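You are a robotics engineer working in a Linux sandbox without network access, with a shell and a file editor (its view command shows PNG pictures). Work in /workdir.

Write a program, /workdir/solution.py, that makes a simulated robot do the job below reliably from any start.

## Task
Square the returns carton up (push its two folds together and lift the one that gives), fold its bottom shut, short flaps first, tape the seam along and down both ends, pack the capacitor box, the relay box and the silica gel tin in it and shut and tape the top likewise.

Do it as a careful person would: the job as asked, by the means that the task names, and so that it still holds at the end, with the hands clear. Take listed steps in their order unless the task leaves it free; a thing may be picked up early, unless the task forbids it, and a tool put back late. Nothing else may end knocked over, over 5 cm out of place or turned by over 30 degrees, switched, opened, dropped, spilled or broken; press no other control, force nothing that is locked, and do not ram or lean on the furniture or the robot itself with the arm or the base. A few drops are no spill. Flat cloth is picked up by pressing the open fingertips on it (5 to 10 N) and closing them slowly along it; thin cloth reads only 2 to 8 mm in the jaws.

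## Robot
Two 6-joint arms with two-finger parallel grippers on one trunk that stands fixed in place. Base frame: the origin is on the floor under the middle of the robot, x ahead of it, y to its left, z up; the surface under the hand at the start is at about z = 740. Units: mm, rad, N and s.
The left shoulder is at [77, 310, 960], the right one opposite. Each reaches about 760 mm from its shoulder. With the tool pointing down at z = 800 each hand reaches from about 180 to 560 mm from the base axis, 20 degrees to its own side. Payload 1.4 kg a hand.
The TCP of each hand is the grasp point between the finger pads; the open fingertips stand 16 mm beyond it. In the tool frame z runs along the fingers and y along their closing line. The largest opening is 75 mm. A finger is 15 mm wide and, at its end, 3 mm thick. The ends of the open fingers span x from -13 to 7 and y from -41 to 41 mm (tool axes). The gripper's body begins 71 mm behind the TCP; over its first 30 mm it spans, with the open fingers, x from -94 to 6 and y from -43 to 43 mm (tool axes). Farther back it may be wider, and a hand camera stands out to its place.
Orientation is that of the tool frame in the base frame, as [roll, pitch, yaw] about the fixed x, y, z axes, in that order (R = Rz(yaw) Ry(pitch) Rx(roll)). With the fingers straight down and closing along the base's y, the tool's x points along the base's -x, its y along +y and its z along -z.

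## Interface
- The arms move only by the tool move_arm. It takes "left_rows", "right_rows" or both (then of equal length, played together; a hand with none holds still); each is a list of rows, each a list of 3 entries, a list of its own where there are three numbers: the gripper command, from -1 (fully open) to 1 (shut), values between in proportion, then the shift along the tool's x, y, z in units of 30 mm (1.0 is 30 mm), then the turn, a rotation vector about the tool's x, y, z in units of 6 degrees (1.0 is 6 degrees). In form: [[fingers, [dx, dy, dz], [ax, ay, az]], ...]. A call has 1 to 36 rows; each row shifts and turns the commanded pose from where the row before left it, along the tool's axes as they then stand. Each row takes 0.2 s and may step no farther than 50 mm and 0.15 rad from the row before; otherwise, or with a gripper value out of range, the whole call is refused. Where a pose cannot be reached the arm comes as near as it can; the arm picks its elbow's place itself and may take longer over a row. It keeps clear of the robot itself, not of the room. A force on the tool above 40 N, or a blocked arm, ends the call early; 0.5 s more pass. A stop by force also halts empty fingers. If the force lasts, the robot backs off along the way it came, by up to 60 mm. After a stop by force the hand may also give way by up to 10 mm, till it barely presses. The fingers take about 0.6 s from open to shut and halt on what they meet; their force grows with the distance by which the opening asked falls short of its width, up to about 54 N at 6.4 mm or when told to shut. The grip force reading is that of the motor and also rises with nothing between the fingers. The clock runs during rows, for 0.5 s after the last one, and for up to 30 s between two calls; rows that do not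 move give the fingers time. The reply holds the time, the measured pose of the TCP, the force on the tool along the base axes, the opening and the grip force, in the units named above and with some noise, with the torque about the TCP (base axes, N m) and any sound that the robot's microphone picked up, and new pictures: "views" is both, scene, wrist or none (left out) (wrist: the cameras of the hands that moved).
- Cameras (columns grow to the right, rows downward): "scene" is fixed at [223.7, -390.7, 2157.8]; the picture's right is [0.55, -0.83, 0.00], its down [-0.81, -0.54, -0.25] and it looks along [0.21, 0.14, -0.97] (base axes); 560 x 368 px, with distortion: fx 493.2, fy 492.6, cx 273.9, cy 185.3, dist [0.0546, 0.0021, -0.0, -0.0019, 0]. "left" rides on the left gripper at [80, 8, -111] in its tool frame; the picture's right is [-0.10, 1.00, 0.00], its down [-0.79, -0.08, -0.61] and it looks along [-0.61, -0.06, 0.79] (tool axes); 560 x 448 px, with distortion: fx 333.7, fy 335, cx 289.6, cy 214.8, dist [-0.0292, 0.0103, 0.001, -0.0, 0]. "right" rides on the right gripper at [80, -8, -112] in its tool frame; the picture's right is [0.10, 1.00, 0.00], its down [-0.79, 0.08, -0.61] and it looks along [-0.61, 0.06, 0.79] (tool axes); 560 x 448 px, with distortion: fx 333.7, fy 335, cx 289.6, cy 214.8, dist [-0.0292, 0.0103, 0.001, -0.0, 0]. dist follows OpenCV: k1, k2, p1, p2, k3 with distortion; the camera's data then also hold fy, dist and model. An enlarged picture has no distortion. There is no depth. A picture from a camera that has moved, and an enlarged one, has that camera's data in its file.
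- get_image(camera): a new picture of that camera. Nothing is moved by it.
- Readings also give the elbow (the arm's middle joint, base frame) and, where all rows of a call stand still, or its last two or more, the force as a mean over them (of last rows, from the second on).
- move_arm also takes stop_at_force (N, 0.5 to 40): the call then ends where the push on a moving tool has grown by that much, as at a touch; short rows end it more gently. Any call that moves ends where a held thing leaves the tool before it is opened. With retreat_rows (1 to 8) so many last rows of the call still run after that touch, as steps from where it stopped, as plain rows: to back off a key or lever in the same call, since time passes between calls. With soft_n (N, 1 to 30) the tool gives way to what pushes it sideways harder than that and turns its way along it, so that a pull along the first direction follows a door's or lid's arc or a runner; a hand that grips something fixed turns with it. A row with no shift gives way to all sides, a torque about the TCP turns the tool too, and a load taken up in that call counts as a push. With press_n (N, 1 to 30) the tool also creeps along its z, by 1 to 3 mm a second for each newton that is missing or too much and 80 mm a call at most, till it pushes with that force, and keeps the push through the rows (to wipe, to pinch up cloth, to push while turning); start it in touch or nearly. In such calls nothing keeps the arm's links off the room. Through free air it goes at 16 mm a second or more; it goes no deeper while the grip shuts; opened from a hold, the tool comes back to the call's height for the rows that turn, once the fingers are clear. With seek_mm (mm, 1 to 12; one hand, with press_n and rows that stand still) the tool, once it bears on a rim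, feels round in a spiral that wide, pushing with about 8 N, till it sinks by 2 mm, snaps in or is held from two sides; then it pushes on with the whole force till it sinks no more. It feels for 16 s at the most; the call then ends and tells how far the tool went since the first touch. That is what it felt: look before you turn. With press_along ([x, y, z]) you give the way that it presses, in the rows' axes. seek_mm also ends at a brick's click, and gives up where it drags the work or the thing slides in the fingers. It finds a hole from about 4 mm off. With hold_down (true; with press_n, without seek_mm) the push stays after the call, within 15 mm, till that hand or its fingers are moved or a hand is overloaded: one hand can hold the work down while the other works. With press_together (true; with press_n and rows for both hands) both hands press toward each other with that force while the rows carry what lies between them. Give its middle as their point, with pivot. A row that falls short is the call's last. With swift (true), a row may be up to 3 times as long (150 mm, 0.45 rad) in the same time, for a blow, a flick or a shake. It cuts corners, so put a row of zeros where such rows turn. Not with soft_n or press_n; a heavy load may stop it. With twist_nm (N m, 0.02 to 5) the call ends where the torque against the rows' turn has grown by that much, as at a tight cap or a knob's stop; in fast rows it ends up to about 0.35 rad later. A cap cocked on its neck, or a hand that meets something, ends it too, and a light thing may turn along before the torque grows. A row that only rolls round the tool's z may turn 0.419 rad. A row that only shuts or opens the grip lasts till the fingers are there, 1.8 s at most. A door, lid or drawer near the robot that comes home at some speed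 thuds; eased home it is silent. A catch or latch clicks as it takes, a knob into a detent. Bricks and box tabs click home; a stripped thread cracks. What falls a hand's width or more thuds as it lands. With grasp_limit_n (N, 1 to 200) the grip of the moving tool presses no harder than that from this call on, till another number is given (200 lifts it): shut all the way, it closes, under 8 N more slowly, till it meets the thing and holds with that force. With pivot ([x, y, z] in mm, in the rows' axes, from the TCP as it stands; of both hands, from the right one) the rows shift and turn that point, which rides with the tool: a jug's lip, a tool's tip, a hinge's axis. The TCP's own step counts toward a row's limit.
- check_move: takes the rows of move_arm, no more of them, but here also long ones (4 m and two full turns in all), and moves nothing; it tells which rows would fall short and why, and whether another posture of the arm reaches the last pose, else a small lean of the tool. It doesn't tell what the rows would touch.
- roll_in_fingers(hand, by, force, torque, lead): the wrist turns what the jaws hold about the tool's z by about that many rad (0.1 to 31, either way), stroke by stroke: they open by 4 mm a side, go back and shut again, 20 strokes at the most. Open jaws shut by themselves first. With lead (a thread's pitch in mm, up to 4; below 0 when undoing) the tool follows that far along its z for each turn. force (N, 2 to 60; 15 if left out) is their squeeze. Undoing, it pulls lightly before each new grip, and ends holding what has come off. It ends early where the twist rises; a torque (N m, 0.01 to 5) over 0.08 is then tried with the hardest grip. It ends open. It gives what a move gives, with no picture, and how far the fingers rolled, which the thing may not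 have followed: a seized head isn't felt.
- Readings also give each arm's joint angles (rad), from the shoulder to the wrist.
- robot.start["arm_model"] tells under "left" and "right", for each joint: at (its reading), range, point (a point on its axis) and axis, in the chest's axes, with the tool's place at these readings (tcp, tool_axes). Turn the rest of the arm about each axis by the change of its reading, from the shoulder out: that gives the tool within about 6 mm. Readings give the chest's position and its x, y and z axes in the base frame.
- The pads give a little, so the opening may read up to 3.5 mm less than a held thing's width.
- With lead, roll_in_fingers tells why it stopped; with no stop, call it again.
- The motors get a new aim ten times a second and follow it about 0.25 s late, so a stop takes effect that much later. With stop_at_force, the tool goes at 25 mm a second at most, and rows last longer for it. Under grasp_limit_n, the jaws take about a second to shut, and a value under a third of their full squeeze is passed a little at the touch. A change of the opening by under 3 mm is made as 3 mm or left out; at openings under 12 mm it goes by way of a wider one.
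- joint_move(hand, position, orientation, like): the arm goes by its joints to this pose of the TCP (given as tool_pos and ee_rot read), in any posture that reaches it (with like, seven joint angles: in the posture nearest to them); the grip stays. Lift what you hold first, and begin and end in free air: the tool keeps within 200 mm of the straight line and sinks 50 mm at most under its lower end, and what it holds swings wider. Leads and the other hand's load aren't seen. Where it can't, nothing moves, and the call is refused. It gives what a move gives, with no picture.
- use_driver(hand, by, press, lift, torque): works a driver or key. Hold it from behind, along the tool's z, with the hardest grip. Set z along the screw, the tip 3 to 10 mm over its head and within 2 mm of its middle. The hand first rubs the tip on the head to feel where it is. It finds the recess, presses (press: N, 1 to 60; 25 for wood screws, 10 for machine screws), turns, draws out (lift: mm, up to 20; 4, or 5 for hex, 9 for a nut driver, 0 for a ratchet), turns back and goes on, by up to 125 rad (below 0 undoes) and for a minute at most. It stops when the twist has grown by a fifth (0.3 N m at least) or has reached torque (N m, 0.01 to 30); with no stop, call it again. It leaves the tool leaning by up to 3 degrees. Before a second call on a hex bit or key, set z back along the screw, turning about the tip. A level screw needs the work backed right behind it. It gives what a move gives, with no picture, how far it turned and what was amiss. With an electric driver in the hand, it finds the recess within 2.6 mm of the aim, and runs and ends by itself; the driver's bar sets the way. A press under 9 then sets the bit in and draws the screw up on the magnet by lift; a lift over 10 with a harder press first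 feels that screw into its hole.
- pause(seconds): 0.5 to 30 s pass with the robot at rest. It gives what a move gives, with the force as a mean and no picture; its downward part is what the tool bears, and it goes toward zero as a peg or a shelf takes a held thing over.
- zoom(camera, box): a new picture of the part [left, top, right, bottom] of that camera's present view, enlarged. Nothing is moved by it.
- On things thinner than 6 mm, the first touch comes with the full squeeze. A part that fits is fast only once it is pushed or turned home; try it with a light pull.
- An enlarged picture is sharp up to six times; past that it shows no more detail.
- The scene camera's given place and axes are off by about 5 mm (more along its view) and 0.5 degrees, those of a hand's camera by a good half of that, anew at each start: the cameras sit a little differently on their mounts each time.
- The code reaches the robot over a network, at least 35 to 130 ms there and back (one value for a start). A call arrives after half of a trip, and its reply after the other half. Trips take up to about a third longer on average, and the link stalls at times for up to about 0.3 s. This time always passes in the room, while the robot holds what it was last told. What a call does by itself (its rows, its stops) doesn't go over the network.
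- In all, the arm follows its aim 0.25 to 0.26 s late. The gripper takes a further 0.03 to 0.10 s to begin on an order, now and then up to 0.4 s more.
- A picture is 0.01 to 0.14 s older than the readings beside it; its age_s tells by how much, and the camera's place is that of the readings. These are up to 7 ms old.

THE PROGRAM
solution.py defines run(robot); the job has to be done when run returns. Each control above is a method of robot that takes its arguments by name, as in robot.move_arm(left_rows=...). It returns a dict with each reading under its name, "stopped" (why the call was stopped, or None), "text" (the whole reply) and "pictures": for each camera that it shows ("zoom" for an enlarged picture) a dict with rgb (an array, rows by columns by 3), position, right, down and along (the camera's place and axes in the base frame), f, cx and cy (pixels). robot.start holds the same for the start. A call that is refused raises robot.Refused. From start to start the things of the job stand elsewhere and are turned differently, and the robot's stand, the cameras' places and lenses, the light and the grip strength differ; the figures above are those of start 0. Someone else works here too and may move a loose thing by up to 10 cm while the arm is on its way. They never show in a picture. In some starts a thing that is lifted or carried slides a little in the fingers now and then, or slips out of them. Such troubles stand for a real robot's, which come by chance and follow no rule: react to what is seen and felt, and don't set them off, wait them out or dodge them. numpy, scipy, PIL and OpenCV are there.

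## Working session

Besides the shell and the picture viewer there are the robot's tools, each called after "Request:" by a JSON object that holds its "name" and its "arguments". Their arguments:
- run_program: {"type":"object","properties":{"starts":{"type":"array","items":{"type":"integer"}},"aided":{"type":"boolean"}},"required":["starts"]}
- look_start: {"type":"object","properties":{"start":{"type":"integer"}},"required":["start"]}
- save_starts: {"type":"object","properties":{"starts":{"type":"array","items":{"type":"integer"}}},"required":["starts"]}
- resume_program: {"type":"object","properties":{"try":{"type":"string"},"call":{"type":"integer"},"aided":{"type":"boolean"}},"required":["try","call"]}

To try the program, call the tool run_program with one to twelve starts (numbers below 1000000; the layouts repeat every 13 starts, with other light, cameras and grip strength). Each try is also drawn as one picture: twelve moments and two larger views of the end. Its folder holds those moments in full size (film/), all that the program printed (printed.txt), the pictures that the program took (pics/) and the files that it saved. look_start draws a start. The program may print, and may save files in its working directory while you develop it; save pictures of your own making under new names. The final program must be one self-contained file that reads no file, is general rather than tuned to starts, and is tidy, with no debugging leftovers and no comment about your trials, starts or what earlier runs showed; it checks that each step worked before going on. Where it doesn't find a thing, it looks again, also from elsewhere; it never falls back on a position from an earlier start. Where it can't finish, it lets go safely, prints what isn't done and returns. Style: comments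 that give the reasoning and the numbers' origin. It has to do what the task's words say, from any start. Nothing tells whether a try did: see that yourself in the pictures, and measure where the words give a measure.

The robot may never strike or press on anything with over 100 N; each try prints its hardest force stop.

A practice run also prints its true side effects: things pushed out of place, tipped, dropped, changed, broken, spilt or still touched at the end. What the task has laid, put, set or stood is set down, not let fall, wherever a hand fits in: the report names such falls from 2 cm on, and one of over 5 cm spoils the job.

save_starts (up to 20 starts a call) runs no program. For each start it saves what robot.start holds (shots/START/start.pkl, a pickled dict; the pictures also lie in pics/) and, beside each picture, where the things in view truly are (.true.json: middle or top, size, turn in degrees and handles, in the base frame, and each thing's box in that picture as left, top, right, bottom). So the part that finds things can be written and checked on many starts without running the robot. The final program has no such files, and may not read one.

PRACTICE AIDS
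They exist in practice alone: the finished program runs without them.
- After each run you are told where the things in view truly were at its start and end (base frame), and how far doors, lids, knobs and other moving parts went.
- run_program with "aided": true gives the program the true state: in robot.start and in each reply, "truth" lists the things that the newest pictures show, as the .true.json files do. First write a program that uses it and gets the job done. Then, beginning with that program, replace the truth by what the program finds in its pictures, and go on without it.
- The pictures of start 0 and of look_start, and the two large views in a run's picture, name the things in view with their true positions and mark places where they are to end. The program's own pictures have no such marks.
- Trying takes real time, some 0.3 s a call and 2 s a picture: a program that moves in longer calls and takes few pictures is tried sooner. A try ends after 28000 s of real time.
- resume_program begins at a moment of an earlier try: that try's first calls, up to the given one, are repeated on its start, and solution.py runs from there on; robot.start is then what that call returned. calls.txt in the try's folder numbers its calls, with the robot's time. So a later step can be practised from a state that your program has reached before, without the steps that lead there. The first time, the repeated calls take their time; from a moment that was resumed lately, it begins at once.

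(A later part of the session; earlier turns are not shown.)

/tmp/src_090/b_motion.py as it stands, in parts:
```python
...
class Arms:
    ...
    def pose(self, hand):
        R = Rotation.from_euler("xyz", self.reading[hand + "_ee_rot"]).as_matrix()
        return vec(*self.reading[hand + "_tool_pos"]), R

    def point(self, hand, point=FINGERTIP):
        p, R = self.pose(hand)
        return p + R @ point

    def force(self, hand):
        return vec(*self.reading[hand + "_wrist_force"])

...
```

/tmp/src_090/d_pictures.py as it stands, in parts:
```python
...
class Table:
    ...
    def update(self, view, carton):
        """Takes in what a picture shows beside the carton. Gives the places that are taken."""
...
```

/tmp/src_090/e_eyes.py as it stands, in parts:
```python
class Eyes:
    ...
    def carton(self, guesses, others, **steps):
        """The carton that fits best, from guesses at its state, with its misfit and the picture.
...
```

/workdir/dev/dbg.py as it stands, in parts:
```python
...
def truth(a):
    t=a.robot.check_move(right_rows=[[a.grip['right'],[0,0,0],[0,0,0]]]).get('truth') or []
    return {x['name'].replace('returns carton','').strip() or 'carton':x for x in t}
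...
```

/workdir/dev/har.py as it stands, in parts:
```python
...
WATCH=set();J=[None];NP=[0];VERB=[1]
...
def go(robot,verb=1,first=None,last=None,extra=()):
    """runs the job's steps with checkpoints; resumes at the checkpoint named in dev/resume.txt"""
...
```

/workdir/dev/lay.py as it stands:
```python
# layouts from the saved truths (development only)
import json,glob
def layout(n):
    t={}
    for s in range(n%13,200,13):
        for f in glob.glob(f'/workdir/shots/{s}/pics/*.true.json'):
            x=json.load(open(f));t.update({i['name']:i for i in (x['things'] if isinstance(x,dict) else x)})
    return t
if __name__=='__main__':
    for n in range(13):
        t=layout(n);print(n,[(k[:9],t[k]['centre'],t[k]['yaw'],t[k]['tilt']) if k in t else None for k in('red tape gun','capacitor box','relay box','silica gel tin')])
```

```bash
cd /workdir; cat src/e_eyes.py src/f_job.py
```

```text
class Eyes:
    """Takes pictures and finds the things in them."""

    def __init__(self, arms):
        self.arms = arms
        self.scene = View(arms.robot.start["pictures"]["scene"])
        self.cast = vec(0, 0, 0)
        self.shift = vec(0, 0, 0)  # from where the scene camera sees things to where the hands find them

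    def view(self, points=None):
        """The scene camera's picture: all of it, or enlarged round some points."""
        robot = self.arms.robot
        if points is None:
            picture = robot.get_image(camera="scene")["pictures"]["scene"]
        else:
            p = self.scene.pixels(points.reshape(-1, 3) - self.shift)
            low = np.clip(p.min(0), 0, self.scene.size - 50)
            high = np.clip(p.max(0), low + 50, self.scene.size)
            picture = robot.zoom(camera="scene", box=[int(n) for n in (*low, *high)])["pictures"]["zoom"]
        view = View(picture, self.cast)
        view.position += self.shift
        return self.without_arms(view, 8)

    def without_arms(self, view, margin):
        for hand in HANDS:
            centres, radii = self.arms.balls(hand, inverse(hand, *self.arms.pose(hand))[0])
            view.hidden |= view.drawn([], (centres, radii + margin)) > 0
        return view

    def around(self, centre, radius):
        return self.view(corners(centre, vec(radius, radius, 10), np.eye(3)))

    def about(self, carton, margin, others=()):
        """The carton with a margin round it. Left out are its contents, other things such as
        the gun's roll, and what is too dark to show a colour."""
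        view = self.view(carton.outline() + corners(0, vec(margin, margin, 0), np.eye(3))[:, None, None])
        view.hidden |= view.drawn([corners(*b) for b in others]) > view.drawn(carton.outline())
        view.hidden |= (view.tones()[..., 2] < -1.6) & ~board_mask(view)
        if carton.under == SHUT:
            view.hidden |= view.drawn([corners(carton.middle - 15 * Z, vec(105, 70, 18), carton.frame)]) > 0
        return view

    def from_hand(self, hand):
        view = View(self.arms.robot.get_image(camera=hand)["pictures"][hand])
        view.hidden[320:] = True  # the gripper's rail
        return self.without_arms(view, 3)

    def peer(self, hand, target, normal, boxes, distance=150):
        """A hand's picture of a place on a surface, taken as squarely as the arm allows.
        The place comes to lie in the clear part of the picture, just beyond the fingertips."""
        arms, aim = self.arms, vec(-0.3 * distance, 0, distance)
        R = np.array([down(heading, lean, side) for heading in range(-120, 121, 15)
                      for lean in (-15, 0, 15, 30, 45) for side in (0, -20, 20)])
        p = target - R @ aim
        facing = -(R @ unit(aim - vec(80, 0, -111))) @ normal
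        room = arms.room(hand, p, R, boxes, -1, arms.balls(OTHER[hand]))
        effort = np.abs(inverse(hand, p, R)[0] - arms.joints(hand)).max(-1)
        best = np.argmax(np.minimum(3 * room, 60) + 40 * facing - 3 * effort)
        arms.travel({hand: (p[best], R[best])}, boxes, {hand: -1})
        return self.from_hand(hand)

    def sight(self, balls, points):
        """For each point, by how much the scene camera's line of sight to it clears the balls."""
        rays = points - self.scene.position
        rays /= np.linalg.norm(rays, axis=-1, keepdims=True)
        centres = balls[0] - self.scene.position
        aside = np.sqrt(np.maximum((centres ** 2).sum(-1)[..., None] - (centres @ rays.T) ** 2, 0))
        return (aside - balls[1][:, None]).min(-2)

    def make_way(self, points, boxes, hands=HANDS):
        """Parks those hands that hide any of the points, as near by as will do."""
        arms, goals, points = self.arms, {}, points.reshape(-1, 3)
        for hand in hands:
            if (self.sight(arms.balls(hand), points) < 25).any():
                parks = [(shoulder(hand) + turn(Z, bearing * DEG) @ vec(out, 0, up), down(bearing, lean))
                         for bearing in SIDE[hand] * vec(-15, 0, 20, 40, 60, 75)
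                         for out, up, lean in ((260, 40, 0), (330, 90, 25))]
                p, R = stack(parks)
                q = inverse(hand, p, R)[0]
                hides = (self.sight(arms.balls(hand, q), points) < 25).mean(-1)
                cramped = arms.room(hand, p, R, boxes) < 10
                goal = parks[np.argmin(1000 * cramped + 30 * hides + np.abs(q - arms.joints(hand)).max(-1))]
                if np.linalg.norm(goal[0] - arms.command[hand][0]) > 1:
                    goals[hand] = goal
        if goals:
            arms.travel(goals, boxes)

    def line_up(self, place, boxes):
        """The scene camera's given place is off, which shifts things on the table by up to 2 cm.
        Each hand shows it the fingertips over a clear place, and the difference is kept."""
        arms, errors = self.arms, []
        for hand in HANDS:
            ray = place + 60 * SIDE[hand] * Y - self.scene.position
            spot = self.scene.position + ray * (1 + 45 / ray[2])
            R = np.array([down(heading, lean, side) for heading in range(-90, 91, 30)
                          for lean in (-20, 0, 25, 45) for side in (-52, -38, 38, 52)])
            p = spot - R @ FINGERTIP
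            centres, radii = arms.balls(hand, inverse(hand, p, R)[0], 1)
            body = slice(2 * len(FINGER_BALLS), None)
            seen = self.sight((centres[:, body], radii[body]), spot[None])[:, 0]
            best = np.argmax(np.minimum(4 * arms.room(hand, p, R, boxes, 1), seen))
            self.make_way(place + grid(np.arange(-120, 121, 40), np.arange(-160, 161, 40), 0), boxes, [OTHER[hand]])
            arms.travel({hand: (p[best], R[best])}, boxes, {hand: 1})
            errors += fingertip_error(self.around(spot, 100), *arms.pose(hand))
        errors = [error for error in errors if np.linalg.norm(error) < 33]
        if errors:
            self.shift = self.shift + np.mean(errors, 0)
        return errors

    def carton(self, guesses, others, **steps):
        """The carton that fits best, from guesses at its state, with its misfit and the picture.
        Where it is not near the first guess, it is looked for all over the table."""
        steps = dict(x=6, y=6, yaw=3, **steps)
        view = self.about(guesses[0], 70, others)
        best = *fit_outline(view, board_mask(view), guesses[0], steps), view
        if best[1] > 0.18:
            view = self.view()
            x, y, _ = card_patch(view, guesses[0].middle[2] - TABLE_Z).mean(0)
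            fits = [fit_outline(view, board_mask(view), guess.but(x=x, y=y).moved(yaw=yaw), steps)
                    for guess in guesses for yaw in (0, -40, 40)]
            guess = min(fits, key=lambda fit: fit[1])[0]
            view = self.about(guess, 50, others)
            best = min(best, (*fit_outline(view, board_mask(view), guess, steps), view), key=lambda fit: fit[1])
        return best

    def flat(self):
        guess = guess_flat(self.view())
        view = self.about(guess, 30)
        flat, misfit = fit_outline(view, board_mask(view), guess, dict(x=5, y=5, yaw=2))
        return slot_side(view, flat), misfit

    def off_seam(self, carton, roller):
        """How far to the side of the seam the gun's roller is, by the band of tape that runs
        round it. The carton is found in the same picture, so the camera's own error drops out."""
        view = self.view(np.vstack([*carton.outline(), corners(roller, vec(60, 60, 0), np.eye(3))]))
        carton = fit_outline(view, board_mask(view), carton, dict(x=4, y=4, yaw=2))[0]
        middle = roller - carton.v * ((roller - carton.middle) @ carton.v)
        places = middle + grid(np.arange(-9.0, 4), np.arange(-65.0, 66), 0) @ carton.frame.T
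        band = np.convolve(view.sample(colours(view)[1], places).mean(0) - 0.3, np.ones(48), "same")
        DEBUG(view, roller, middle + (band.argmax() - 65.5) * carton.v)
        return band.argmax() - 65.5 if band.max() > 15 else (roller - middle) @ carton.v

    def tail(self, hand, carton, boxes):
        """How long a stretch of tape there is on the end wall next to this hand."""
        end = -SIDE[hand] * carton.u
        middle = carton.at(0, 0, carton.top()) + 124 * end
        view = self.peer(hand, middle - 40 * Z, end, boxes)
        taped = tape_along(view, middle + grid(np.arange(-15.0, 120), np.arange(-60.0, 60), 0) @ [-Z, carton.v, end])
        DEBUG(view, middle)
        return max((len(list(rows)) for tape, rows in itertools.groupby(taped) if tape), default=0)

    def good(self, view, name, others):
        """A good on the table. The best match in the whole picture is checked in an enlarged one;
        if it fails there, the next best is tried. None if none holds."""
        hidden, size = view.hidden.copy(), Good.SIZES[name]
        view.hidden |= view.drawn([corners(*b) for b in others]) > 0
        guess, found = Good(name, vec(490, 70, TABLE_Z + 6 + size[2]), 0), (None, 0.3)
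        for _ in range(3):
            rough = match_rim(view, guess, 330, 2.5, 88)[0]
            found = max(found, match_rim(self.around(rough.top, 85), rough, 20, 1.2), key=lambda match: match[1])
            if found[1] > 0.6:
                break
            view.hidden |= view.drawn([corners(*rough.boxes()[0])]) > 0
        view.hidden = hidden
        return found[0]


# ----------------------------------------------------------------------------- the job
# Places (x, y, yaw) where both hands reach all round the carton, for folding and packing and for
# taping. The best comes first; the others lie ever farther to the right, away from the goods.
FOLD_SPOTS = np.linspace((450, -190, 5), (420, -265, -1), 16)
TAPE_SPOTS = np.linspace((450, -180, 39), (385, -245, 39), 14)
# The wrist can only hold the gun upright if it has taken it with the camera toward the head,
# and for that the gun has to lie like this.
GUN_READY, TAPING = Gun(430, -530, 50), Grasp(15, 1)


class Bench:
    """What is known about the things on the table, and the ways to look at and shift the carton."""

    def __init__(self, robot):
        self.arms = Arms(robot)
        self.eyes = Eyes(self.arms)
        self.carton = self.table = self.gun = self.gun_home = None
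        self.goods = {}  # those still on the table, by name; None for one that has not been found
        self.held = {}  # hand: the thing as it lay when it was picked up, and the hand's hold on it
        self.trial = 0  # how often the present step has failed

    @staticmethod
    def expect(condition, trouble):
        if not condition:
            raise Trouble(trouble)

    def others(self):
        """All that stands on the table besides the carton, as boxes."""
        things = [thing for thing in (self.gun, *self.goods.values()) if thing]
        held = [thing for thing, _ in self.held.values()]
        return self.table.tall + [b for thing in things if thing not in held for b in thing.boxes()]

    def boxes(self):
        return self.others() + self.carton.boxes()

    def gap(self, points):
        """How far places on the table are from all else that is on it."""
        level = points * vec(1, 1, 0) + (TABLE_Z + 20) * Z
        return np.minimum(self.table.gap(points), box_gaps((level, 0), self.others()))

    def survey(self):
        arms, eyes = self.arms, self.eyes
        unknown = [box((500, 0, TABLE_Z), (600, 1600, 160)), box((850, -100, 880), (400, 800, 280))]
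        eyes.make_way(grid(np.arange(260, 720, 50), np.arange(-720, 350, 50)), unknown)
        eyes.cast = colour_cast(eyes.view())
        view = eyes.view()
        self.carton, misfit = eyes.flat()
        if misfit > 0.15:
            raise Trouble("there is no flat carton in sight")
        self.table = Table(view, self.carton)
        for name in ("relay box", "capacitor box", "silica gel tin"):
            self.goods[name] = self.spot_good(view, name)
        eyes.line_up(self.free_spot(Carton(0, 0, 0)).at(0, 0, 0), self.boxes())
        x, y, _ = eyes.shift
        view.position += eyes.shift
        self.carton = self.carton.moved(x=x, y=y)
        self.goods = {name: good and good.moved(x=x, y=y) for name, good in self.goods.items()}
        self.table = Table(view, self.carton)
        self.find_gun()

    def spot_good(self, view, name):
        floor = box((self.table.near - 200, 0, TABLE_Z + 45), (400, 1600, 2))  # glare on it can pass for a white box
        return self.eyes.good(view, name, self.boxes() + [floor])

    def find_gun(self):
        """The scene camera may not take in the gun's corner of the table, so the right hand looks."""
        spots = [vec(x, y, TABLE_Z) for x, y in ((500, -600), (480, -480), (430, -700), (590, -560), (370, -570))]
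        for spot in ([self.gun.centre] if self.gun else []) + spots:
            gun = find_gun(self.eyes.peer("right", spot, Z, self.boxes(), 190))
            if gun:
                self.gun = gun
                return
        raise Trouble("the tape gun is not to be found")

    def look(self, *other_states, **steps):
        """Finds the carton again, with the hands out of the way."""
        self.eyes.make_way(self.carton.outline(), self.boxes())
        carton, misfit, view = self.eyes.carton([self.carton, *other_states], self.others(), **steps)
        if misfit > 0.3:
            raise Trouble("the carton is not in the shape that it should have")
        self.carton = carton
        self.table.update(view, carton)
        return view

    def still_there(self):
        """Whether the carton is where it was, as far as the arms let it be seen."""
        view = self.eyes.about(self.carton, 45, self.others())
        seen, misfit = fit_outline(view, board_mask(view), self.carton, dict(x=6, y=6))
        return np.linalg.norm(seen.middle - self.carton.middle) < 12 and misfit < 0.5

    def placed(self, carton, spots):
        """This carton at each of the spots, and well on the table."""
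        return [carton.but(x=max(x, self.table.near + 110), y=y, yaw=yaw) for x, y, yaw in spots]

    def free_spot(self, carton, spots=FOLD_SPOTS, enough=20):
        return max(self.placed(carton, spots), key=lambda carton: min(self.gap(carton.rim()).min(), enough))

    @staticmethod
    def touches(carton):
        """Where fingertips may press the carton to shift it, in its own frame: (place, push,
        orientations of the hand), and the pairs of these that go together."""
        leans = list(itertools.product((0, -22, 22), (0, -25, 25)))
        if carton.skew < 35:  # anywhere on top of the flat carton, but well apart
            R = np.array([turn(X, a * DEG) @ turn(Y, b * DEG) @ down(heading) for a, b in leans for heading in range(0, 360, 45)])
            touches = [(vec(u, v, 10), -Z, R) for u in range(-160, 161, 80) for v in (-100, 0, 100)]
            return touches, [(i, j) for i, j in itertools.permutations(range(len(touches)), 2)
                             if np.linalg.norm(touches[i][0] - touches[j][0]) > 150]
        touches, half = [], vec(124, 89 if carton.pitch else 52, 0)
        for axis, along, sign in itertools.product((X, Y) if carton.pitch else (X,), (0, -0.4, 0.4, -0.75, 0.75), (-1, 1)):
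            inward = sign * axis
            # The fingers slant in toward the wall, so that only a tip touches it.
            slant, lean, heading = vec(*itertools.product((24, 38, 52), (0, -22, 22, -45, 45), range(0, 360, 30))).T
            R = turn(np.cross(inward, Z), slant * DEG) @ turn(inward, lean * DEG) @ down(heading)
            touches.append((half * (along * (X + Y - axis) - inward) + (carton.middle[2] - TABLE_Z + 15) * Z, inward, R))
        return touches, [(i, i ^ 1) for i in range(len(touches))]

    def shove_grips(self, way, tried):
        """The two touches that take the carton as far along a way as the arms can go, as
        {hand: (place, push, orientation)}, and that part of the way. Places that were tried in
        vain count for less."""
        arms, (touches, pairs) = self.arms, self.touches(way[0])
        stages = [(c, out, self.others() + c.boxes()) for c, out in ((way[0], 22), *((c, 0) for c in way))]

        def reach(hand, where, push, R):
            room, score = np.full(len(R), 16.0), np.zeros(len(R))
            for done, (c, out, boxes) in enumerate(stages):
                on = room > 4
                tool = c.frame @ R[on]
                p = c.at(*(where - out * push)) + 8 * Z - tool @ FINGERTIP
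                room[on] = np.minimum(room[on], arms.room(hand, p, tool, boxes, 1))
                score = np.where(room > 4, done + room / 20, score)
            # The flat side of a finger holds better on the board than its narrow edge does.
            pick = np.argmax(score - 0.5 * np.abs(R[:, :, 0] @ push) * (score > 0))
            return score[pick], (where, push, R[pick])

        plans, best = [], {hand: [reach(hand, *touch) for touch in touches] for hand in HANDS}
        for i, j in pairs:
            (a, left), (b, right) = best["left"][i], best["right"][j]
            vain = sum(np.allclose(left[0], where) for where in tried)
            off_middle = np.linalg.norm((left[0] + right[0])[:2]) / 2
            plans.append((min(a, b) * 0.4 ** vain - off_middle / 400, dict(left=left, right=right), way[:int(min(a, b))]))
        for _, grips, part in sorted(plans, key=lambda plan: -plan[0]):
            if len(part) > 1 and ball_gap(*(
                    arms.balls(h, inverse(h, *stack(tip(h, c.frame @ R, c.at(*where)) for c in part))[0], 1)
                    for h, (where, _, R) in grips.items())).min() > 25:
                return grips, part
        return None, []

    def plan_shove(self, goal, tried):
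        """Goes straight for the goal; where that gets nowhere, only slides or only turns."""
        now = self.carton
        for slide, spin in ((1, 1), (1, 0), (0, 1)):
            x, y, yaw = slide * (goal.x - now.x), slide * (goal.y - now.y), spin * wrap(goal.yaw - now.yaw)
            length = np.hypot(x, y) + 4 * abs(yaw)
            way = [now.moved(x=t * x, y=t * y, yaw=t * yaw) for t in np.linspace(0, 1, 2 + int(length / 35))]
            tightest = min(self.gap(now.rim()).min(), 0) - 8
            grips, way = self.shove_grips([*itertools.takewhile(lambda c: self.gap(c.rim()).min() > tightest, way)], tried)
            if way and length > 8:
                return grips, way
        raise Trouble("the hands cannot get at the carton to shift it")

    def both_bear(self, pushes, least):
        """Whether both hands push in these directions, with so much between them. The joints'
        friction shifts a few newtons from one reading to the other."""
        forces = [-self.arms.force(hand) @ push for hand, push in pushes.items()]
        return MOCK or min(forces) > 1.5 and sum(forces) > least

    def slide(self, grips, way):
        """Takes the carton along a way with two fingertips, which press it with 7.5 N.
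        They hold on the board better than the board does on the mat."""
        arms, start = self.arms, way[0]
        flat, extra = start.skew < 35, {hand: 0 * Z for hand in HANDS}

        def poses(c, out=0.0, force=0.0):
            return {h: tip(h, c.frame @ R, c.at(*(where - out * push)) + extra[h], force * c.frame @ push)
                    for h, (where, push, R) in grips.items()}

        arms.travel(poses(start, 22), self.boxes(), dict(left=1, right=1))
        if not self.still_there():
            return
        for hand in HANDS if flat else ():
            extra[hand] = (arms.land(hand) - start.at(*grips[hand][0])[2]) * Z
        arms.move(poses(start, 0 if flat else 4), poses(start, force=7.5), step=6, settle=3)
        if self.both_bear({h: start.frame @ push for h, (_, push, _) in grips.items()}, 7):
            offsets = {h: arms.point(h) - start.at(*where) for h, (where, _, _) in grips.items()}
            for self.carton in (*way, way[-1]):
                across = self.carton.frame @ unit(grips["left"][0] - grips["right"][0])
                if not arms.move(poses(self.carton, force=7.5), step=10, swing=0.05):
                    break
                # The soft arms trail by a centimetre or two; that is made up for, but not against each other.
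                short = {h: self.carton.at(*grips[h][0]) + offsets[h] - arms.point(h) for h in HANDS}
                for hand in HANDS:
                    change = short[hand] + across * (across @ (short[OTHER[hand]] - short[hand])) / 2
                    if flat:  # downward, a millimetre of the command makes about a newton
                        change[2] = arms.force(hand)[2] - 7.5
                    extra[hand] = np.clip(extra[hand] + 0.6 * change, -30, 30)
            arms.move(poses(self.carton, force=7.5), step=5)
        # The fingertips leave from where they are, so as not to take the carton along.
        for hand, (where, push, _) in grips.items():
            extra[hand] = arms.point(hand) - self.carton.at(*where)
        arms.move(poses(self.carton, 8), poses(self.carton, 28), step=8)

    def shove(self, goal, will_do):
        """Slides the carton toward a goal, in as many goes as it takes until its place will do."""
        tried = []
        while not will_do(self.carton):
            if len(tried) > 5:
                raise Trouble("the carton could not be brought to where the hands can work on it")
            before = self.carton
            grips, way = self.plan_shove(goal, tried)
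            self.slide(grips, way)
            self.look()
            if self.carton.off(way[-1]) > 0.6 * before.off(way[-1]):
                tried.append(grips["left"][0])

    def stands_at(self, carton, spots):
        """Whether the carton is at one of the spots, more exactly so after a failure."""
        return min(map(carton.off, self.placed(carton, spots))) < (20 if self.trial else 28)

    def bring(self, spots):
        self.shove(self.free_spot(self.carton, spots), lambda carton: self.stands_at(carton, spots))
```

```bash
cd /workdir; cat src/j_job.py src/i_packing.py
```

```text
class Job(Folding, Taping, Packing):
    """The steps of the job, and what is done when one of them fails."""

    def steps(self):
        def shut(end):
            return [("fold the %s's short flaps" % end, self.fold_short_flaps),
                    ("fold the %s's far flap" % end, lambda: self.fold_long_flap(FAR)),
                    ("fold the %s's near flap" % end, lambda: self.fold_long_flap(NEAR)),
                    ("tape the %s" % end, self.tape)]

        return [("find the things", self.survey), ("open the carton", self.square_up), ("stand it up", self.stand_up),
                ("square it up", self.true_up), *shut("bottom"), ("turn it over", self.turn_over),
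                *[("pack the " + name, lambda name=name: self.pack(name)) for name in Good.SIZES],
                *shut("top"), ("put the tape gun back", self.return_gun)]

    def back_off(self, hand):
        """Takes a hand straight away from whatever it is near, by the way that frees it best."""
        arms = self.arms
        p, R = arms.pose(hand)
        ways = [length * way for length in (0, 60, 120, 200) for way in (Z, -R[:, 2], unit(Z - R[:, 2]))]

        def worth(by):
            q, spare = inverse(hand, *stack((p + t * by, R) for t in (0.25, 0.5, 0.75, 1)))
            gaps = arm_gaps(hand, arms.balls(hand, q), self.boxes()).min(-1)
            return min(gaps[-1], 25) + min(gaps.min(), 0) + 1000 * min(spare.min() - 0.02, 0) - 0.02 * np.linalg.norm(by)

        arms.move({hand: (p, R)}, step=10)
        arms.move({hand: (p + max(ways, key=worth), R)}, step=10, stop_at_force=15)

    def let_go(self):
        """Frees both hands. What they carry is set down where it was picked up."""
        arms = self.arms
        for hand in HANDS:
            if hand in self.held and arms.width(hand) < 10:
                del self.held[hand]
                arms.load[hand] = NOTHING
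        for hand in sorted(HANDS, key=lambda hand: hand not in self.held):
            if hand not in self.held and arms.grip[hand] > 0 and arms.width(hand) > 1:
                arms.fingers({hand: max(0.6 - arms.width(hand) / 37.5, -1)})
            self.back_off(hand)
        for hand, (thing, hold) in list(self.held.items()):
            arms.travel({hand: thing.pose(hold, 40)}, self.boxes(), step=25)
            if isinstance(thing, Gun):
                self.put_gun(thing, hold)
            else:
                self.put_good(hand, thing, hold, [thing.pose(hold, 70)])

    def recover(self):
        """Finds out anew where the carton and the gun are."""
        carton = self.carton
        if carton.flaps == carton.under == OPEN and carton.skew > 35:
            self.look(carton.but(pitch=0), carton.but(pitch=90), carton.but(pitch=0, skew=2), skew=8)
        elif carton.skew > 35 and SHUT not in (carton.flaps, carton.under):
            self.look(skew=5)
        else:
            self.look()
        self.find_gun()

    def attempt(self, name, step):
        for self.trial in range(5):
            try:
                if self.trial and self.gun:
                    self.let_go()
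                    self.recover()
                step()
                return True
            except (Trouble, self.arms.robot.Refused) as trouble:
                print("Trying to %s: %s." % (name, trouble))
        return False

    def stand_back(self):
        if self.gun:
            self.let_go()
            self.eyes.make_way(self.carton.outline(), self.boxes())


def run(robot):
    job = Job(robot)
    steps = job.steps()
    undone = [name for name, _ in itertools.dropwhile(lambda step: job.attempt(*step), steps)]
    job.attempt("stand back", job.stand_back)
    print("Not done: %s." % ", ".join(undone) if undone else "The carton is packed and taped.")


class Packing(Bench):
    """Packs the goods. The right hand reaches into the carton; the left one passes it what lies too far."""
    # Places (u, v) on the carton's floor that the hand can reach between the upright flaps.
    SLOTS = {"capacitor box": (-42, -29), "relay box": (-42, 40), "silica gel tin": (58, -12)}
    LEANS = (0, 10, 20, 30, 40)

    def hold_rooms(self, hand, goods, holds, boxes):
        """The room for each hold (columns) on each of some goods (rows), on it and above it."""
        p, R = stack(good.pose(hold) for good in goods for hold in holds)
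        rooms = [self.arms.room(hand, p + by, R, boxes, -1) for by in (0 * Z, 50 * Z, R @ vec(20, 0, -75))]
        return np.min(rooms, 0).reshape(len(goods), len(holds))

    def best_hold(self, hand, good, lean, boxes):
        """The best hold with this lean, and its worth: the room, less a share for being askew.
        Jaws that are up to 24 degrees off a box's sides still pull it straight as they shut."""
        headings = range(0, 360, 15) if good.round else [way + off for way in (0, 180) for off in (0, -12, 12, -24, 24)]
        holds = list(itertools.product(headings, [lean], (0, -10, 10, -20, 20)))
        askew = [0.35 * abs(side) + 0.3 * abs(wrap(heading, 180)) * (not good.round) for heading, _, side in holds]
        worth = np.minimum(self.hold_rooms(hand, [good], holds, boxes)[0], 15) - askew
        return worth.max(), holds[worth.argmax()]

    def slot(self, name):
        """The places that a good passes on its way down into the carton, where it ends in its slot."""
        carton, (u, v), height = self.carton, self.SLOTS[name], Good.SIZES[name][2]
        return [Good(name, carton.at(u, share * v, 8 + height + up), carton.yaw + 90)
                for up, share in ((215, 0), (170, 0), (125, 0), (80, 0), (60, 1), (0, 1))]

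    def find_good(self, name):
        """Looks for a good with the scene camera, and where that fails, with the left hand's."""
        self.goods[name] = None
        self.eyes.make_way(grid(np.arange(260, 740, 40), np.arange(-80, 400, 40)), self.boxes())
        self.goods[name] = self.spot_good(self.eyes.view(), name)
        for x, y in ((480, 120), (630, 120), (630, 280), (480, 280), (330, 200), (340, 40), (560, -10)):
            if self.goods[name]:
                return
            spot = vec(x, y, TABLE_Z + 6 + Good.SIZES[name][2])
            good, score = match_rim(self.eyes.peer("left", spot, Z, self.boxes(), 210), Good(name, spot, 0), 110, 2.0, 88)
            self.goods[name] = good if score > 0.55 else None
        self.expect(self.goods[name], "the %s is not to be found" % name)

    def take_good(self, hand, name, hold):
        arms, guess = self.arms, self.goods[name]
        p, R = guess.pose(hold)
        arms.travel({hand: (p + R @ vec(20, 0, -75), R)}, self.boxes(), {hand: -1})
        seen, score = match_rim(self.eyes.from_hand(hand), guess, 45, 1.8, 12, True)
        x, y, _ = seen.top - guess.top
        good = self.goods[name] = guess.moved(x, y, 0 if guess.round else wrap(seen.yaw - guess.yaw, 180))
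        self.expect(score > 0.22 and np.hypot(x, y) < 35 and abs(good.yaw - guess.yaw) < 15, "the %s is not where it was" % name)
        arms.move({hand: good.pose(hold, 38)}, step=12)
        # The lower fingertip feels for what the good stands on; both then shut some 12 mm above that.
        tilt = 41 * abs(np.sin(hold[2] * DEG))
        height = arms.land(hand, 75) - tilt - (good.top[2] - good.size[2])
        self.expect(MOCK or height < 24, "a finger came down on the %s" % name)
        arms.move({hand: arms.shifted(hand, (5 + max(12 - tilt, 0)) * Z)}, step=5)
        arms.fingers({hand: 1}, 7, grasp_limit_n=12)  # no harder than is good for a light box
        self.held[hand], arms.load[hand] = (good, hold), good.balls(hold)
        arms.move({hand: arms.shifted(hand, 55 * Z)}, step=8)
        self.mind_good(hand)

    def mind_good(self, hand):
        good = self.held[hand][0]
        self.expect(MOCK or abs(self.arms.width(hand) + 1 - good.size[1]) < 5, "the %s is not in the hand" % good.name)

    def put_good(self, hand, good, hold, away):
        """Lowers a good until it stands, and lets go. `away` is where the hand goes from there."""
        arms = self.arms
        self.mind_good(hand)
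        arms.move({hand: good.pose(hold, 25)}, step=10)
        arms.land(hand, 55)
        self.expect(MOCK or arms.pose(hand)[0][2] - good.pose(hold)[0][2] < 22, "the %s came down on something" % good.name)
        self.mind_good(hand)
        arms.fingers({hand: 1 - (good.size[1] + 10) / 37.5})
        del self.held[hand]
        arms.load[hand] = NOTHING
        arms.move({hand: arms.shifted(hand, 30 * Z)}, *[{hand: pose} for pose in away], step=15)

    def pass_on(self, name, lean, boxes):
        """The left hand sets a good where the right one can take it with this lean."""
        good = self.goods[name]
        places = [Good(name, vec(x, y, TABLE_Z + 4 + good.size[2]), yaw) for x in range(300, 481, 30) for y in range(-40, 141, 30)
                  for yaw in ([0] if good.round else range(0, 180, 30)) if x > self.table.near + 35]
        gaps = np.array([box_gaps((place.top + place.rim()[0] - 20 * Z, 0), boxes).min() for place in places])
        places = [place for place, gap in zip(places, gaps) if gap > 30]
        self.expect(places, "there is no place to pass the %s on" % name)
        headings = range(0, 360, 45 if good.round else 180)
        taking = self.hold_rooms("right", places, [(heading, lean, 0) for heading in headings], boxes).max(1)
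        # On the bare mat a good stands straighter than on the edge of the board.
        bare = np.array([self.table.gap(place.top + place.rim()[0]).min() > 0 for place in places])
        plans = []
        for own in (*self.LEANS, -15):
            worth, hold = self.best_hold("left", good, own, boxes)
            # A good that comes down tilted by 12 degrees turns flat in the jaws.
            holds = [(heading, own - tilt, 0) for tilt in (0, 12) for heading in headings]
            putting = self.hold_rooms("left", places, holds, boxes).clip(max=18) - [0.4 * (own - lean) for _, lean, _ in holds]
            scores = np.minimum(np.minimum(putting.max(1), taking), 18) + 4 * bare
            best = scores.argmax()
            plans.append((min(worth + 6, scores[best]) + 0.2 * worth - 0.03 * abs(own), hold, places[best], holds[putting[best].argmax()]))
        worth, hold, place, put = max(plans, key=lambda plan: plan[0])
        print("   grip", round(worth), hold, place.top, place.yaw, put)
        self.take_good("left", name, hold)
        self.arms.travel({"left": place.pose(put, 55)}, self.boxes(), step=25)
        self.put_good("left", place, put, [place.pose(put, 70)])
        self.goods[name] = place

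    def pack(self, name):
        arms = self.arms
        self.look()
        self.bring(FOLD_SPOTS)
        if self.trial or not self.goods[name]:
            self.find_good(name)
        way = self.slot(name)
        holds = list(itertools.product((0, 180), range(10, 36, 5), (0, -6, 6, -12, 12)))
        rooms = arms.room("right", *stack(good.pose(hold) for good in way for hold in holds), self.carton.well(), -0.6).reshape(len(way), -1)
        # Brushing a flap from the inside does no harm, but coming down on its edge does.
        worth = np.minimum(rooms[:4].min(0), 20) + np.minimum(rooms[4:].min(0), 6) - np.abs(holds) @ vec(0, 0.05, 0.3)
        hold = holds[worth.argmax()]
        print("   grip", hold, rooms[:, worth.argmax()])
        good, self.goods[name] = self.goods[name], None
        boxes, self.goods[name] = self.boxes(), good
        if self.best_hold("right", good, hold[1], boxes)[0] < 8:
            self.pass_on(name, hold[1], boxes)
        taking = self.best_hold("right", self.goods[name], hold[1], boxes)[1]
        self.eyes.make_way(np.vstack([self.goods[name].top + 120 * CIRCLE, self.carton.rim()]), self.boxes(), ["left"])
        self.take_good("right", name, taking)
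        arms.travel({"right": way[0].pose(hold)}, self.boxes(), step=25)
        self.mind_good("right")
        self.expect(self.still_there(), "the carton has been moved")
        self.expect(arms.move(*[{"right": good.pose(hold)} for good in way[1:4]], step=10, stop_at_force=12) or MOCK, "the hand met a flap's edge")
        arms.move({"right": way[4].pose(hold)}, step=6)
        self.put_good("right", way[5], hold, [good.pose(hold) for good in way[4::-1]])
        del self.goods[name]
```

```bash
cd /workdir; grep -n "def truth" -A8 dev/dbg.py; cat dev/exp.py; cat dev/tp.sh; dev/tp.sh 090_start106 | cut -c1-150 | head -75
```

```text
39:def truth(a):
40-    t=a.robot.check_move(right_rows=[[a.grip['right'],[0,0,0],[0,0,0]]]).get('truth') or []
41-    return {x['name'].replace('returns carton','').strip() or 'carton':x for x in t}
42-def state(a,tag='',gun=False):
43-    t=truth(a);o=[]
44-    for n,x in sorted(t.items()):
45-        if 'now' in x:
46-            if abs(x['now'])>=2 and n!='back wall' and not(n=='right wall' and 'left wall' in t):o.append(''.join(w[0] for w in n.replace('back','k').split()).upper()+f"={x['now']:.0f}")
47-        elif n=='carton' or gun and 'gun' in n:o.append(f"{n[-3:]}={np.array(x['centre']).astype(int)} y{x['yaw']:.0f} t{x['tilt']}")
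from har import *
def setup(robot,run,ck):
    quiet();job=pickle.load(open(f'/workdir/runs/{run}/ck_{ck}.pkl','rb'))[0];a=resumed(robot,run);a.robot=Counter(robot);job.arms=a;job.eyes.arms=a;J[0]=job
    return job,a
def gunrel(a,tag=''):
    t=[x for n,x in truth(a).items() if 'gun' in n];p,R=a.pose('right');G=R@TAPING.axes.T
    print(tag,round(a.reading['clock'],1),p.round(),'gx',G[:,0].round(2),'w',a.width('right'),*[f"rel {((vec(*x['centre'])-p)@G).round()} at {np.round(x['centre'])} y{x['yaw']:.0f} t{x['tilt']}" for x in t])
#!/bin/bash
# tp.sh RUN_start: taping log
grep -E "^== (7|15) |short \[|Trying|taped|      tape |heard: (snap|thud)|stopped" runs/$1/out.txt | awk '/^== /{on=1} on' | sed -E 's/\.( |\])/\1/g; s/ +/ /g; s/\[ /[/g; s/-0([] ])/0\1/g; s/short //; s/ trim / t/; s/ err / e/; s/ F /F/' | cut -c1-110
== 7 tape the bottom call=155 t=384 real=690 cpu=44
 [172 -64 -8] [3 0 -7]F[-2 -1 0] t[0 0 0] e[0 0 0] 0
 [146 -64 -8] [1 1 2]F[3 2 1] t[3 0 -7] e[0 0 0] 0
 [136 -64 -8] [2 -6 -4]F[6 0 1] t[3 0 -7] e[0 0 0] 0
 [136 -62 -8] [1 -2 -2]F[5 2 0] t[3 -5 -9] e[-2 0 0] 0
 [136 -50 -8] [0 -4 -3]F[4 0 -1] t[3 -6 -9] e[-2 0 0] 1
 [136 -38 -8] [0 0 0]F[5 1 -1] t[3 -9 -11] e[-2 0 0] 2
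 [136 -26 -8] [0 1 -2]F[4 0 -2] t[3 -9 -10] e[-3 0 0] 2
 [136 -14 -8] [0 0 -1]F[3 0 -2] t[3 -9 -11] e[-3 0 0] 3
 [136 -3 -8] [8 -1 -8]F[2 -1 4] t[3 -9 -12] e[-3 0 0] 4
 [110 22 0] [18 10 2]F[2 1 1] t[3 -10 -7] e[-9 0 0] 4
 [110 12 2] [17 11 2]F[1 0 5] t[3 -10 -7] e[-9 0 0] 5
 [110 12 2] [9 1 1]F[-1 -1 4] t[12 -1 -7] e[-9 0 -1] 5
 [90 12 8] [-5 -6 -1]F[1 2 7] t[16 0 -7] e[-9 0 -2] 5
 [68 12 8] [-7 -1 -1]F[2 1 6] t[14 -5 -7] e[-9 0 -1] 6
 [46 12 8] [-3 0 -1]F[2 1 5] t[10 -6 -7] e[-9 0 -1] 7
 [25 12 8] [-1 1 -1]F[1 1 6] t[9 -7 -7] e[-9 0 0] 8
 [25 12 8] [-8 1 0]F[0 0 4] t[8 -6 -7] e[-9 0 0] 9
 [0 12 12] [6 -2 -1]F[0 -1 4] t[4 -5 -7] e[-7 -1 0] 11
 [-25 12 21] [5 -3 -2]F[1 0 5] t[7 -6 -7] e[-7 -1 1] 12
 [-50 12 30] [3 -2 -1]F[1 0 6] t[10 -9 -7] e[-7 -1 2] 13
 [-72 12 38] [2 -1 0]F[0 -1 8] t[11 -11 -7] e[-7 -1 3] 14
 [-94 12 46] [-3 2 1]F[2 -1 6] t[12 -11 -7] e[-7 -1 3] 15
 [-112 12 52] [-5 3 1]F[2 -1 7] t[11 -10 -7] e[-7 -1 2] 16
 [-126 12 52] [-5 3 0]F[2 -1 7] t[8 -7 -7] e[-7 -1 2] 17
 [-135 12 52] [-5 3 0]F[2 -1 6] t[8 -7 -7] e[-7 -1 2] 17
 [-144 12 52] [-5 2 0]F[1 -1 5] t[8 -7 -7] e[-7 -1 2] 17
 [-153 12 52] [16 2 24]F[1 -1 0] t[8 -7 -7] e[-7 -1 2] 17
 [-142 -8 52] [2 7 8]F[-1 1 1] t[3 -7 -7] e[-16 -1 2] 17
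 [-136 -8 52] [-6 9 2]F[-5 1 1] t[3 -7 -7] e[-16 -1 2] 17
 [-136 -10 52] [-2 0 1]F[-3 -2 0] t[3 0 -6] e[-12 -1 2] 18
 [-136 -22 52] [-1 -3 0]F[-5 1 1] t[3 1 -5] e[-11 -1 2] 18
 [-136 -34 52] [0 -1 0]F[-4 -1 3] t[3 -2 -5] e[-10 -1 2] 18
 [-136 -46 52] [0 -1 -1]F[-5 0 1] t[3 -3 -5] e[-10 -1 2] 18
 [-136 -58 52] [0 -1 -1]F[-6 0 2] t[3 -4 -5] e[-10 -1 2] 18
 [-136 -66 52] [0 -1 0]F[-5 1 2] t[3 -4 -6] e[-10 -1 2] 18
 [-205 50 22] [-4 1 3]F[-1 0 0] t[3 0 -7] e[-10 -1 2] 18
 | heard: snap
 [190 45 12] [2 3 1]F[-2 -1 -1] t[3 0 -7] e[-10 -1 2] 18
 tape 0.57 [1.4 1.4 1.5 1.4 1.5 1.4 1.5 1.5 1.4 1.5 1.5 1.4 1.5 1.5 1.5 1.5 1.5 1.5 1.5 1.5 1.5 1.5]
 tape 0.75 [1.5 1.1 0.8 0.8 0.8 0.8 0.8 0.8 0.8 0.7 0.8 0.8 0.8 0.8]
 tape 0.69 [0.1 0.4 0.6 1.4 1.4 1.4 1.4 1.4 1.1 0.7 0.7 0.7 0.7 0.7]
 taped 1.0 [10, 56]
Trying to tape the bottom: the tape does not cover the seam and both ends.
Trying to tape the bottom: the flaps do not go flat.
Trying to tape the bottom: the flaps do not go flat.
Trying to tape the bottom: the flaps do not go flat.
 [172 -64 -8] [6 -1 -7]F[2 1 1] t[0 0 0] e[0 0 0] 18
 [146 -64 -8] [0 0 1]F[3 1 1] t[6 -1 -7] e[0 -1 0] 18
 [136 -64 -8] [-1 -7 -7]F[8 0 0] t[6 -1 -7] e[0 -1 0] 18
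 [136 -62 -8] [0 -3 -4]F[9 1 1] t[6 -6 -10] e[0 -1 0] 18
 [136 -50 -8] [0 -1 -2]F[6 0 0] t[6 -8 -12] e[0 -1 0] 1
 [136 -38 -8] [0 -1 -1]F[6 -1 -1] t[6 -9 -13] e[0 -1 0] 2
 [136 -26 -8] [0 0 0]F[6 0 -1] t[6 -10 -14] e[0 -1 0] 2
 [136 -14 -8] [0 0 0]F[5 -1 -2] t[6 -9 -14] e[0 -1 0] 3
 [136 -3 -8] [7 -4 -8]F[6 0 4] t[6 -9 -14] e[0 -1 0] 4
 [110 22 0] [15 13 1]F[2 1 2] t[6 -12 -7] e[-5 -1 0] 4
 [110 12 2] [13 10 -1]F[2 1 5] t[6 -12 -7] e[-5 -1 0] 5
 [110 12 2] [9 4 0]F[-2 -2 4] t[12 -5 -7] e[-5 -1 1] 5
 [90 12 8] [-5 -5 -1]F[2 0 7] t[17 -2 -7] e[-5 -1 1] 5
 [68 12 8] [-9 -1 -1]F[2 1 6] t[14 -6 -7] e[-5 -1 2] 6
 [46 12 8] [-3 0 -1]F[2 1 6] t[10 -6 -7] e[-5 -1 2] 7
 [25 12 8] [-3 0 -1]F[2 1 6] t[9 -6 -7] e[-5 -1 3] 8
 [25 12 8] [-8 1 0]F[0 0 4] t[7 -6 -7] e[-5 -1 3] 8
 [0 12 12] [6 -2 -1]F[1 1 6] t[3 -5 -7] e[-3 -2 4] 9
 [-25 12 21] [2 -4 -2]F[2 1 7] t[6 -6 -7] e[-3 -2 4] 9
 [-50 12 30] [3 -1 -1]F[1 0 7] t[8 -9 -7] e[-3 -2 5] 10
 [-72 12 38] [2 -1 0]F[1 -1 6] t[9 -10 -7] e[-3 -2 6] 10
 [-94 12 46] [-1 1 1]F[0 -1 7] t[10 -11 -7] e[-3 -2 6] 10
 [-112 12 52] [-3 3 1]F[1 0 8] t[10 -10 -7] e[-3 -2 5] 10
 [-126 12 52] [-4 2 0]F[1 -2 6] t[8 -7 -7] e[-3 -2 4] 10
 [-135 12 52] [17 1 25]F[-1 0 0] t[8 -7 -7] e[-3 -2 4] 10
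 [-142 -8 52] [3 4 10]F[-4 1 1] t[6 -7 -7] e[5 -2 4] 10
 | heard: snap, rip
 [-136 -8 52] [-13 11 0]F[-5 2 2] t[6 -7 -7] e[5 -2 4] 11
```

```bash
cd /workdir; cat > solution.py <<'E'
import sys; sys.path.insert(0,'/workdir/dev')
from har import *
import har
def raw(tag=''):
    j=J[0];t=truth(j.arms);p,R=j.arms.pose('right')
    print('RAW',json.dumps(dict(g=[x for n,x in t.items() if 'gun' in n],c=t.get('carton'),w={n:x['now'] for n,x in t.items() if 'now' in x},p=p.tolist(),R=R.tolist(),l=j.arms.point('left').tolist(),lf=j.arms.force('left').tolist(),mid=j.carton.middle.tolist(),yaw=j.carton.yaw)))
import json
def run(robot):
    old=har.tstate
    har.tstate=lambda tag='':raw() if sys._getframe(3).f_code.co_name in('go','roll_tape','tape') else old(tag)
    WATCH.update(['go','tape','roll_tape']);J0=Job.attempt
    Job.attempt=lambda s,n,f:(f(),True)[1]
    go(robot,last=7)
E
```

```text
(no output)
```

Request:
{"name": "resume_program", "arguments": {"try": "090_start106", "call": 155, "aided": true}}

```text
start 106: the program ran to its end; ended at 579 s after 137 calls; force stops 0; side effects: none; picture: runs/093_start106/film.png
truly, at the start (base frame, mm): returns carton middle [487.0, -145.0, 742.0], turned -102.0 degrees; capacitor box middle [422.0, 82.0, 767.0], turned -87.0 degrees; returns carton inside top [443.0, -137.0, 828.0], turned -102.0 degrees; relay box middle [549.0, 168.0, 766.0], turned -68.0 degrees; silica gel tin middle [411.0, 208.0, 770.0], turned -26.0 degrees; returns carton back bottom flap middle [361.0, -293.0, 752.0], turned to 0.0 degrees (shut 90.0, open 0.0); returns carton front bottom flap middle [395.0, -127.0, 742.0], turned to 0.0 degrees (shut 90.0, open 0.0); returns carton left bottom flap middle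 [406.0, -93.0, 749.0], turned to 0.0 degrees (shut 90.0, open 0.0); returns carton back wall middle [453.0, -312.0, 752.0], turned to 178.0 degrees (shut 90.0, open 0.0); returns carton left wall middle [494.0, -111.0, 749.0], turned to 2.0 degrees (shut 90.0, open 0.0); returns carton back top flap middle [545.0, -331.0, 752.0], turned to 0.0 degrees (shut 90.0, open 0.0); returns board middle [547.0, 168.0, 744.0], turned -68.0 degrees; returns carton front top flap middle [579.0, -164.0, 742.0], turned to 0.0 degrees (shut 90.0, open 0.0); returns carton left top flap middle [582.0, -129.0, 749.0], turned to 0.0 degrees (shut 90.0, open 0.0)
truly, at the end (base frame, mm): returns carton middle [387.0, -217.0, 876.0], turned -51.0 degrees; capacitor box middle [422.0, 82.0, 767.0], turned -87.0 degrees; returns carton inside top [454.0, -162.0, 921.0], turned -51.0 degrees; relay box middle [549.0, 168.0, 766.0], turned -68.0 degrees; silica gel tin middle [411.0, 208.0, 770.0], turned -26.0 degrees; returns carton left wall middle [379.0, -70.0, 876.0], turned to 87.8 degrees (shut 90.0, open 0.0); returns carton right wall middle [534.0, -258.0, 876.0], turned to 87.8 degrees (shut 90.0, open 0.0); returns carton right bottom flap middle [507.0, -224.0, 923.0], turned to 90.0 degrees (shut 90.0, open 0.0); returns carton left bottom flap middle [405.0, -104.0, 923.0], turned to 90.0 degrees (shut 90.0, open 0.0); returns carton left top flap middle [379.0, -70.0, 787.0], turned to -0.0 degrees (shut 90.0, open 0.0); returns carton front bottom flap middle [421.0, -189.0, 927.0], turned to 90.2 degrees (shut 90.0, open 0.0); returns carton right top flap middle [534.0, -258.0, 787.0], turned to -0.0 degrees (shut 90.0, open 0.0); red tape gun middle [434.0, -541.0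, 769.0], turned 48.0 degrees; returns carton back bottom flap middle [492.0, -139.0, 927.0], turned to 90.3 degrees (shut 90.0, open 0.0); returns carton front top flap middle [387.0, -217.0, 783.0], turned to 0.2 degrees (shut 90.0, open 0.0); returns carton back wall middle [525.0, -111.0, 876.0], turned to 92.2 degrees (shut 90.0, open 0.0)
truly, parts that move: returns carton back bottom flap turns from 90 (shut) to 0 (open) degrees: 0 at the start, -9.4 to 90.3 on the way, 90.3 at the end; returns carton front bottom flap turns from 90 (shut) to 0 (open) degrees: 0 at the start, -10.7 to 90.3 on the way, 90.2 at the end; returns carton left bottom flap turns from 90 (shut) to 0 (open) degrees: 0 at the start, -16.2 to 135.8 on the way, 90 at the end; returns carton back wall turns from 90 (shut) to 0 (open) degrees: 178 at the start, 49.4 to 178 on the way, 92.2 at the end; returns carton left wall turns from 90 (shut) to 0 (open) degrees: 2 at the start, 2 to 130.6 on the way, 87.8 at the end; returns carton back top flap turns from 90 (shut) to 0 (open) degrees: 0 at the start, -1.1 to 7.6 on the way, 1.3 at the end; returns carton front top flap turns from 90 (shut) to 0 (open) degrees: 0 at the start, -2.6 to 5 on the way, 0.2 at the end; returns carton left top flap turns from 90 (shut) to 0 (open) degrees: 0 at the start, 0 to 0 on the way, -0 at the end
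```

```bash
cd /workdir; grep -c RAW runs/093_start106/out.txt; grep RAW runs/093_start106/out.txt | sed -n '20p' | cut -c1-1500; grep -E "short \[|taped|FAIL" runs/093_start106/out.txt | tail -16 | cut -c1-130
```

```text
44
RAW {"g": [{"name": "red tape gun", "centre": [489.0, -220.0, 1088.0], "size": [307.0, 125.0, 58.0], "yaw": -18.0, "tilt": 94, "foot_top_z": [926.0, 1250.0], "handles": [[464.0, -202.0, 1178.0]]}], "c": {"name": "returns carton", "centre": [376.0, -208.0, 876.0], "size": [240.0, 101.0, 4.0], "yaw": -54.0, "tilt": 90, "foot_top_z": [826.0, 927.0]}, "w": {"left bottom flap": 90.0, "front bottom flap": 90.3, "back bottom flap": 90.3, "left wall": 87.9, "back wall": 92.1, "right bottom flap": 90.0, "left top flap": -0.0, "right wall": 87.9, "front top flap": -0.8, "back top flap": 2.0}, "p": [469.5, -206.0, 1146.2], "R": [[-0.09898028201760128, -0.6376294351845349, 0.763957856925346], [-0.2660225160800197, 0.756740837121378, 0.5971392855702026], [-0.958871693559765, -0.14412497638885272, -0.24452620814698156]], "l": [414.5109655570531, -130.63583369669772, 961.9332743973068], "lf": [0.5, -0.2, 0.5], "mid": [456.957706404321, -180.27913773148148, 876.0], "yaw": 39.953043016975315}
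       [-112.   12.   52.] short [-4.  3.  1.] F [ 1. -1.  8.] trim [ 11. -10.  -5.] err [-6. -6.  3.] 15
       [-126   12   52] short [-4.  2.  0.] F [ 2. -1.  6.] trim [ 9. -7. -5.] err [-6. -6.  2.] 15
       [-135   12   52] short [-4.  2. -0.] F [ 1. -1.  5.] trim [ 9. -7. -5.] err [-6. -6.  2.] 16
       [-144   12   52] short [-5.  2. -0.] F [ 2. -1.  6.] trim [ 9. -7. -5.] err [-6. -6.  2.] 16
       [-153   12   52] short [16.  3. 23.] F [ 1. -0. -0.] trim [ 9. -7. -5.] err [-6. -6.  2.] 16
       [-142   -8   52] short [2. 6. 7.] F [-2.  1.  1.] trim [ 5. -7. -5.] err [-16.  -6.   2.] 16
       [-136   -8   52] short [-8.  8. -0.] F [-2. -1.  0.] trim [ 5. -7. -5.] err [-16.  -6.   2.] 16
       [-136  -10   52] short [-4. -1.  1.] F [-5. -0.  1.] trim [ 5. -1. -5.] err [-10.  -6.   2.] 17
       [-136  -22   52] short [-1. -3.  1.] F [-4.  0.  2.] trim [ 5. -1. -5.] err [-8. -6.  2.] 18
       [-136  -34   52] short [-0. -2.  1.] F [-5.  0.  1.] trim [ 5. -4. -5.] err [-7. -6.  2.] 18
       [-136  -46   52] short [-0. -2. -0.] F [-6.  0.  2.] trim [ 5. -5. -4.] err [-7. -6.  2.] 19
       [-136  -58   52] short [ 0. -1. -0.] F [-5. -0.  2.] trim [ 5. -6. -4.] err [-6. -6.  2.] 19
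       [-136  -66   52] short [ 0. -1.  1.] F [-6.  0.  1.] trim [ 5. -7. -4.] err [-6. -6.  2.] 19
       [-205   50   22] short [-6.  0.  2.] F [-0. -0. -1.] trim [ 5.  0. -5.] err [-7. -6.  2.] 19
       [190  45  12] short [-1.  2. -0.] F [-1. -1. -1.] trim [ 5.  0. -5.] err [-7. -6.  2.] 19
      taped 1.0 [50, 55]
```

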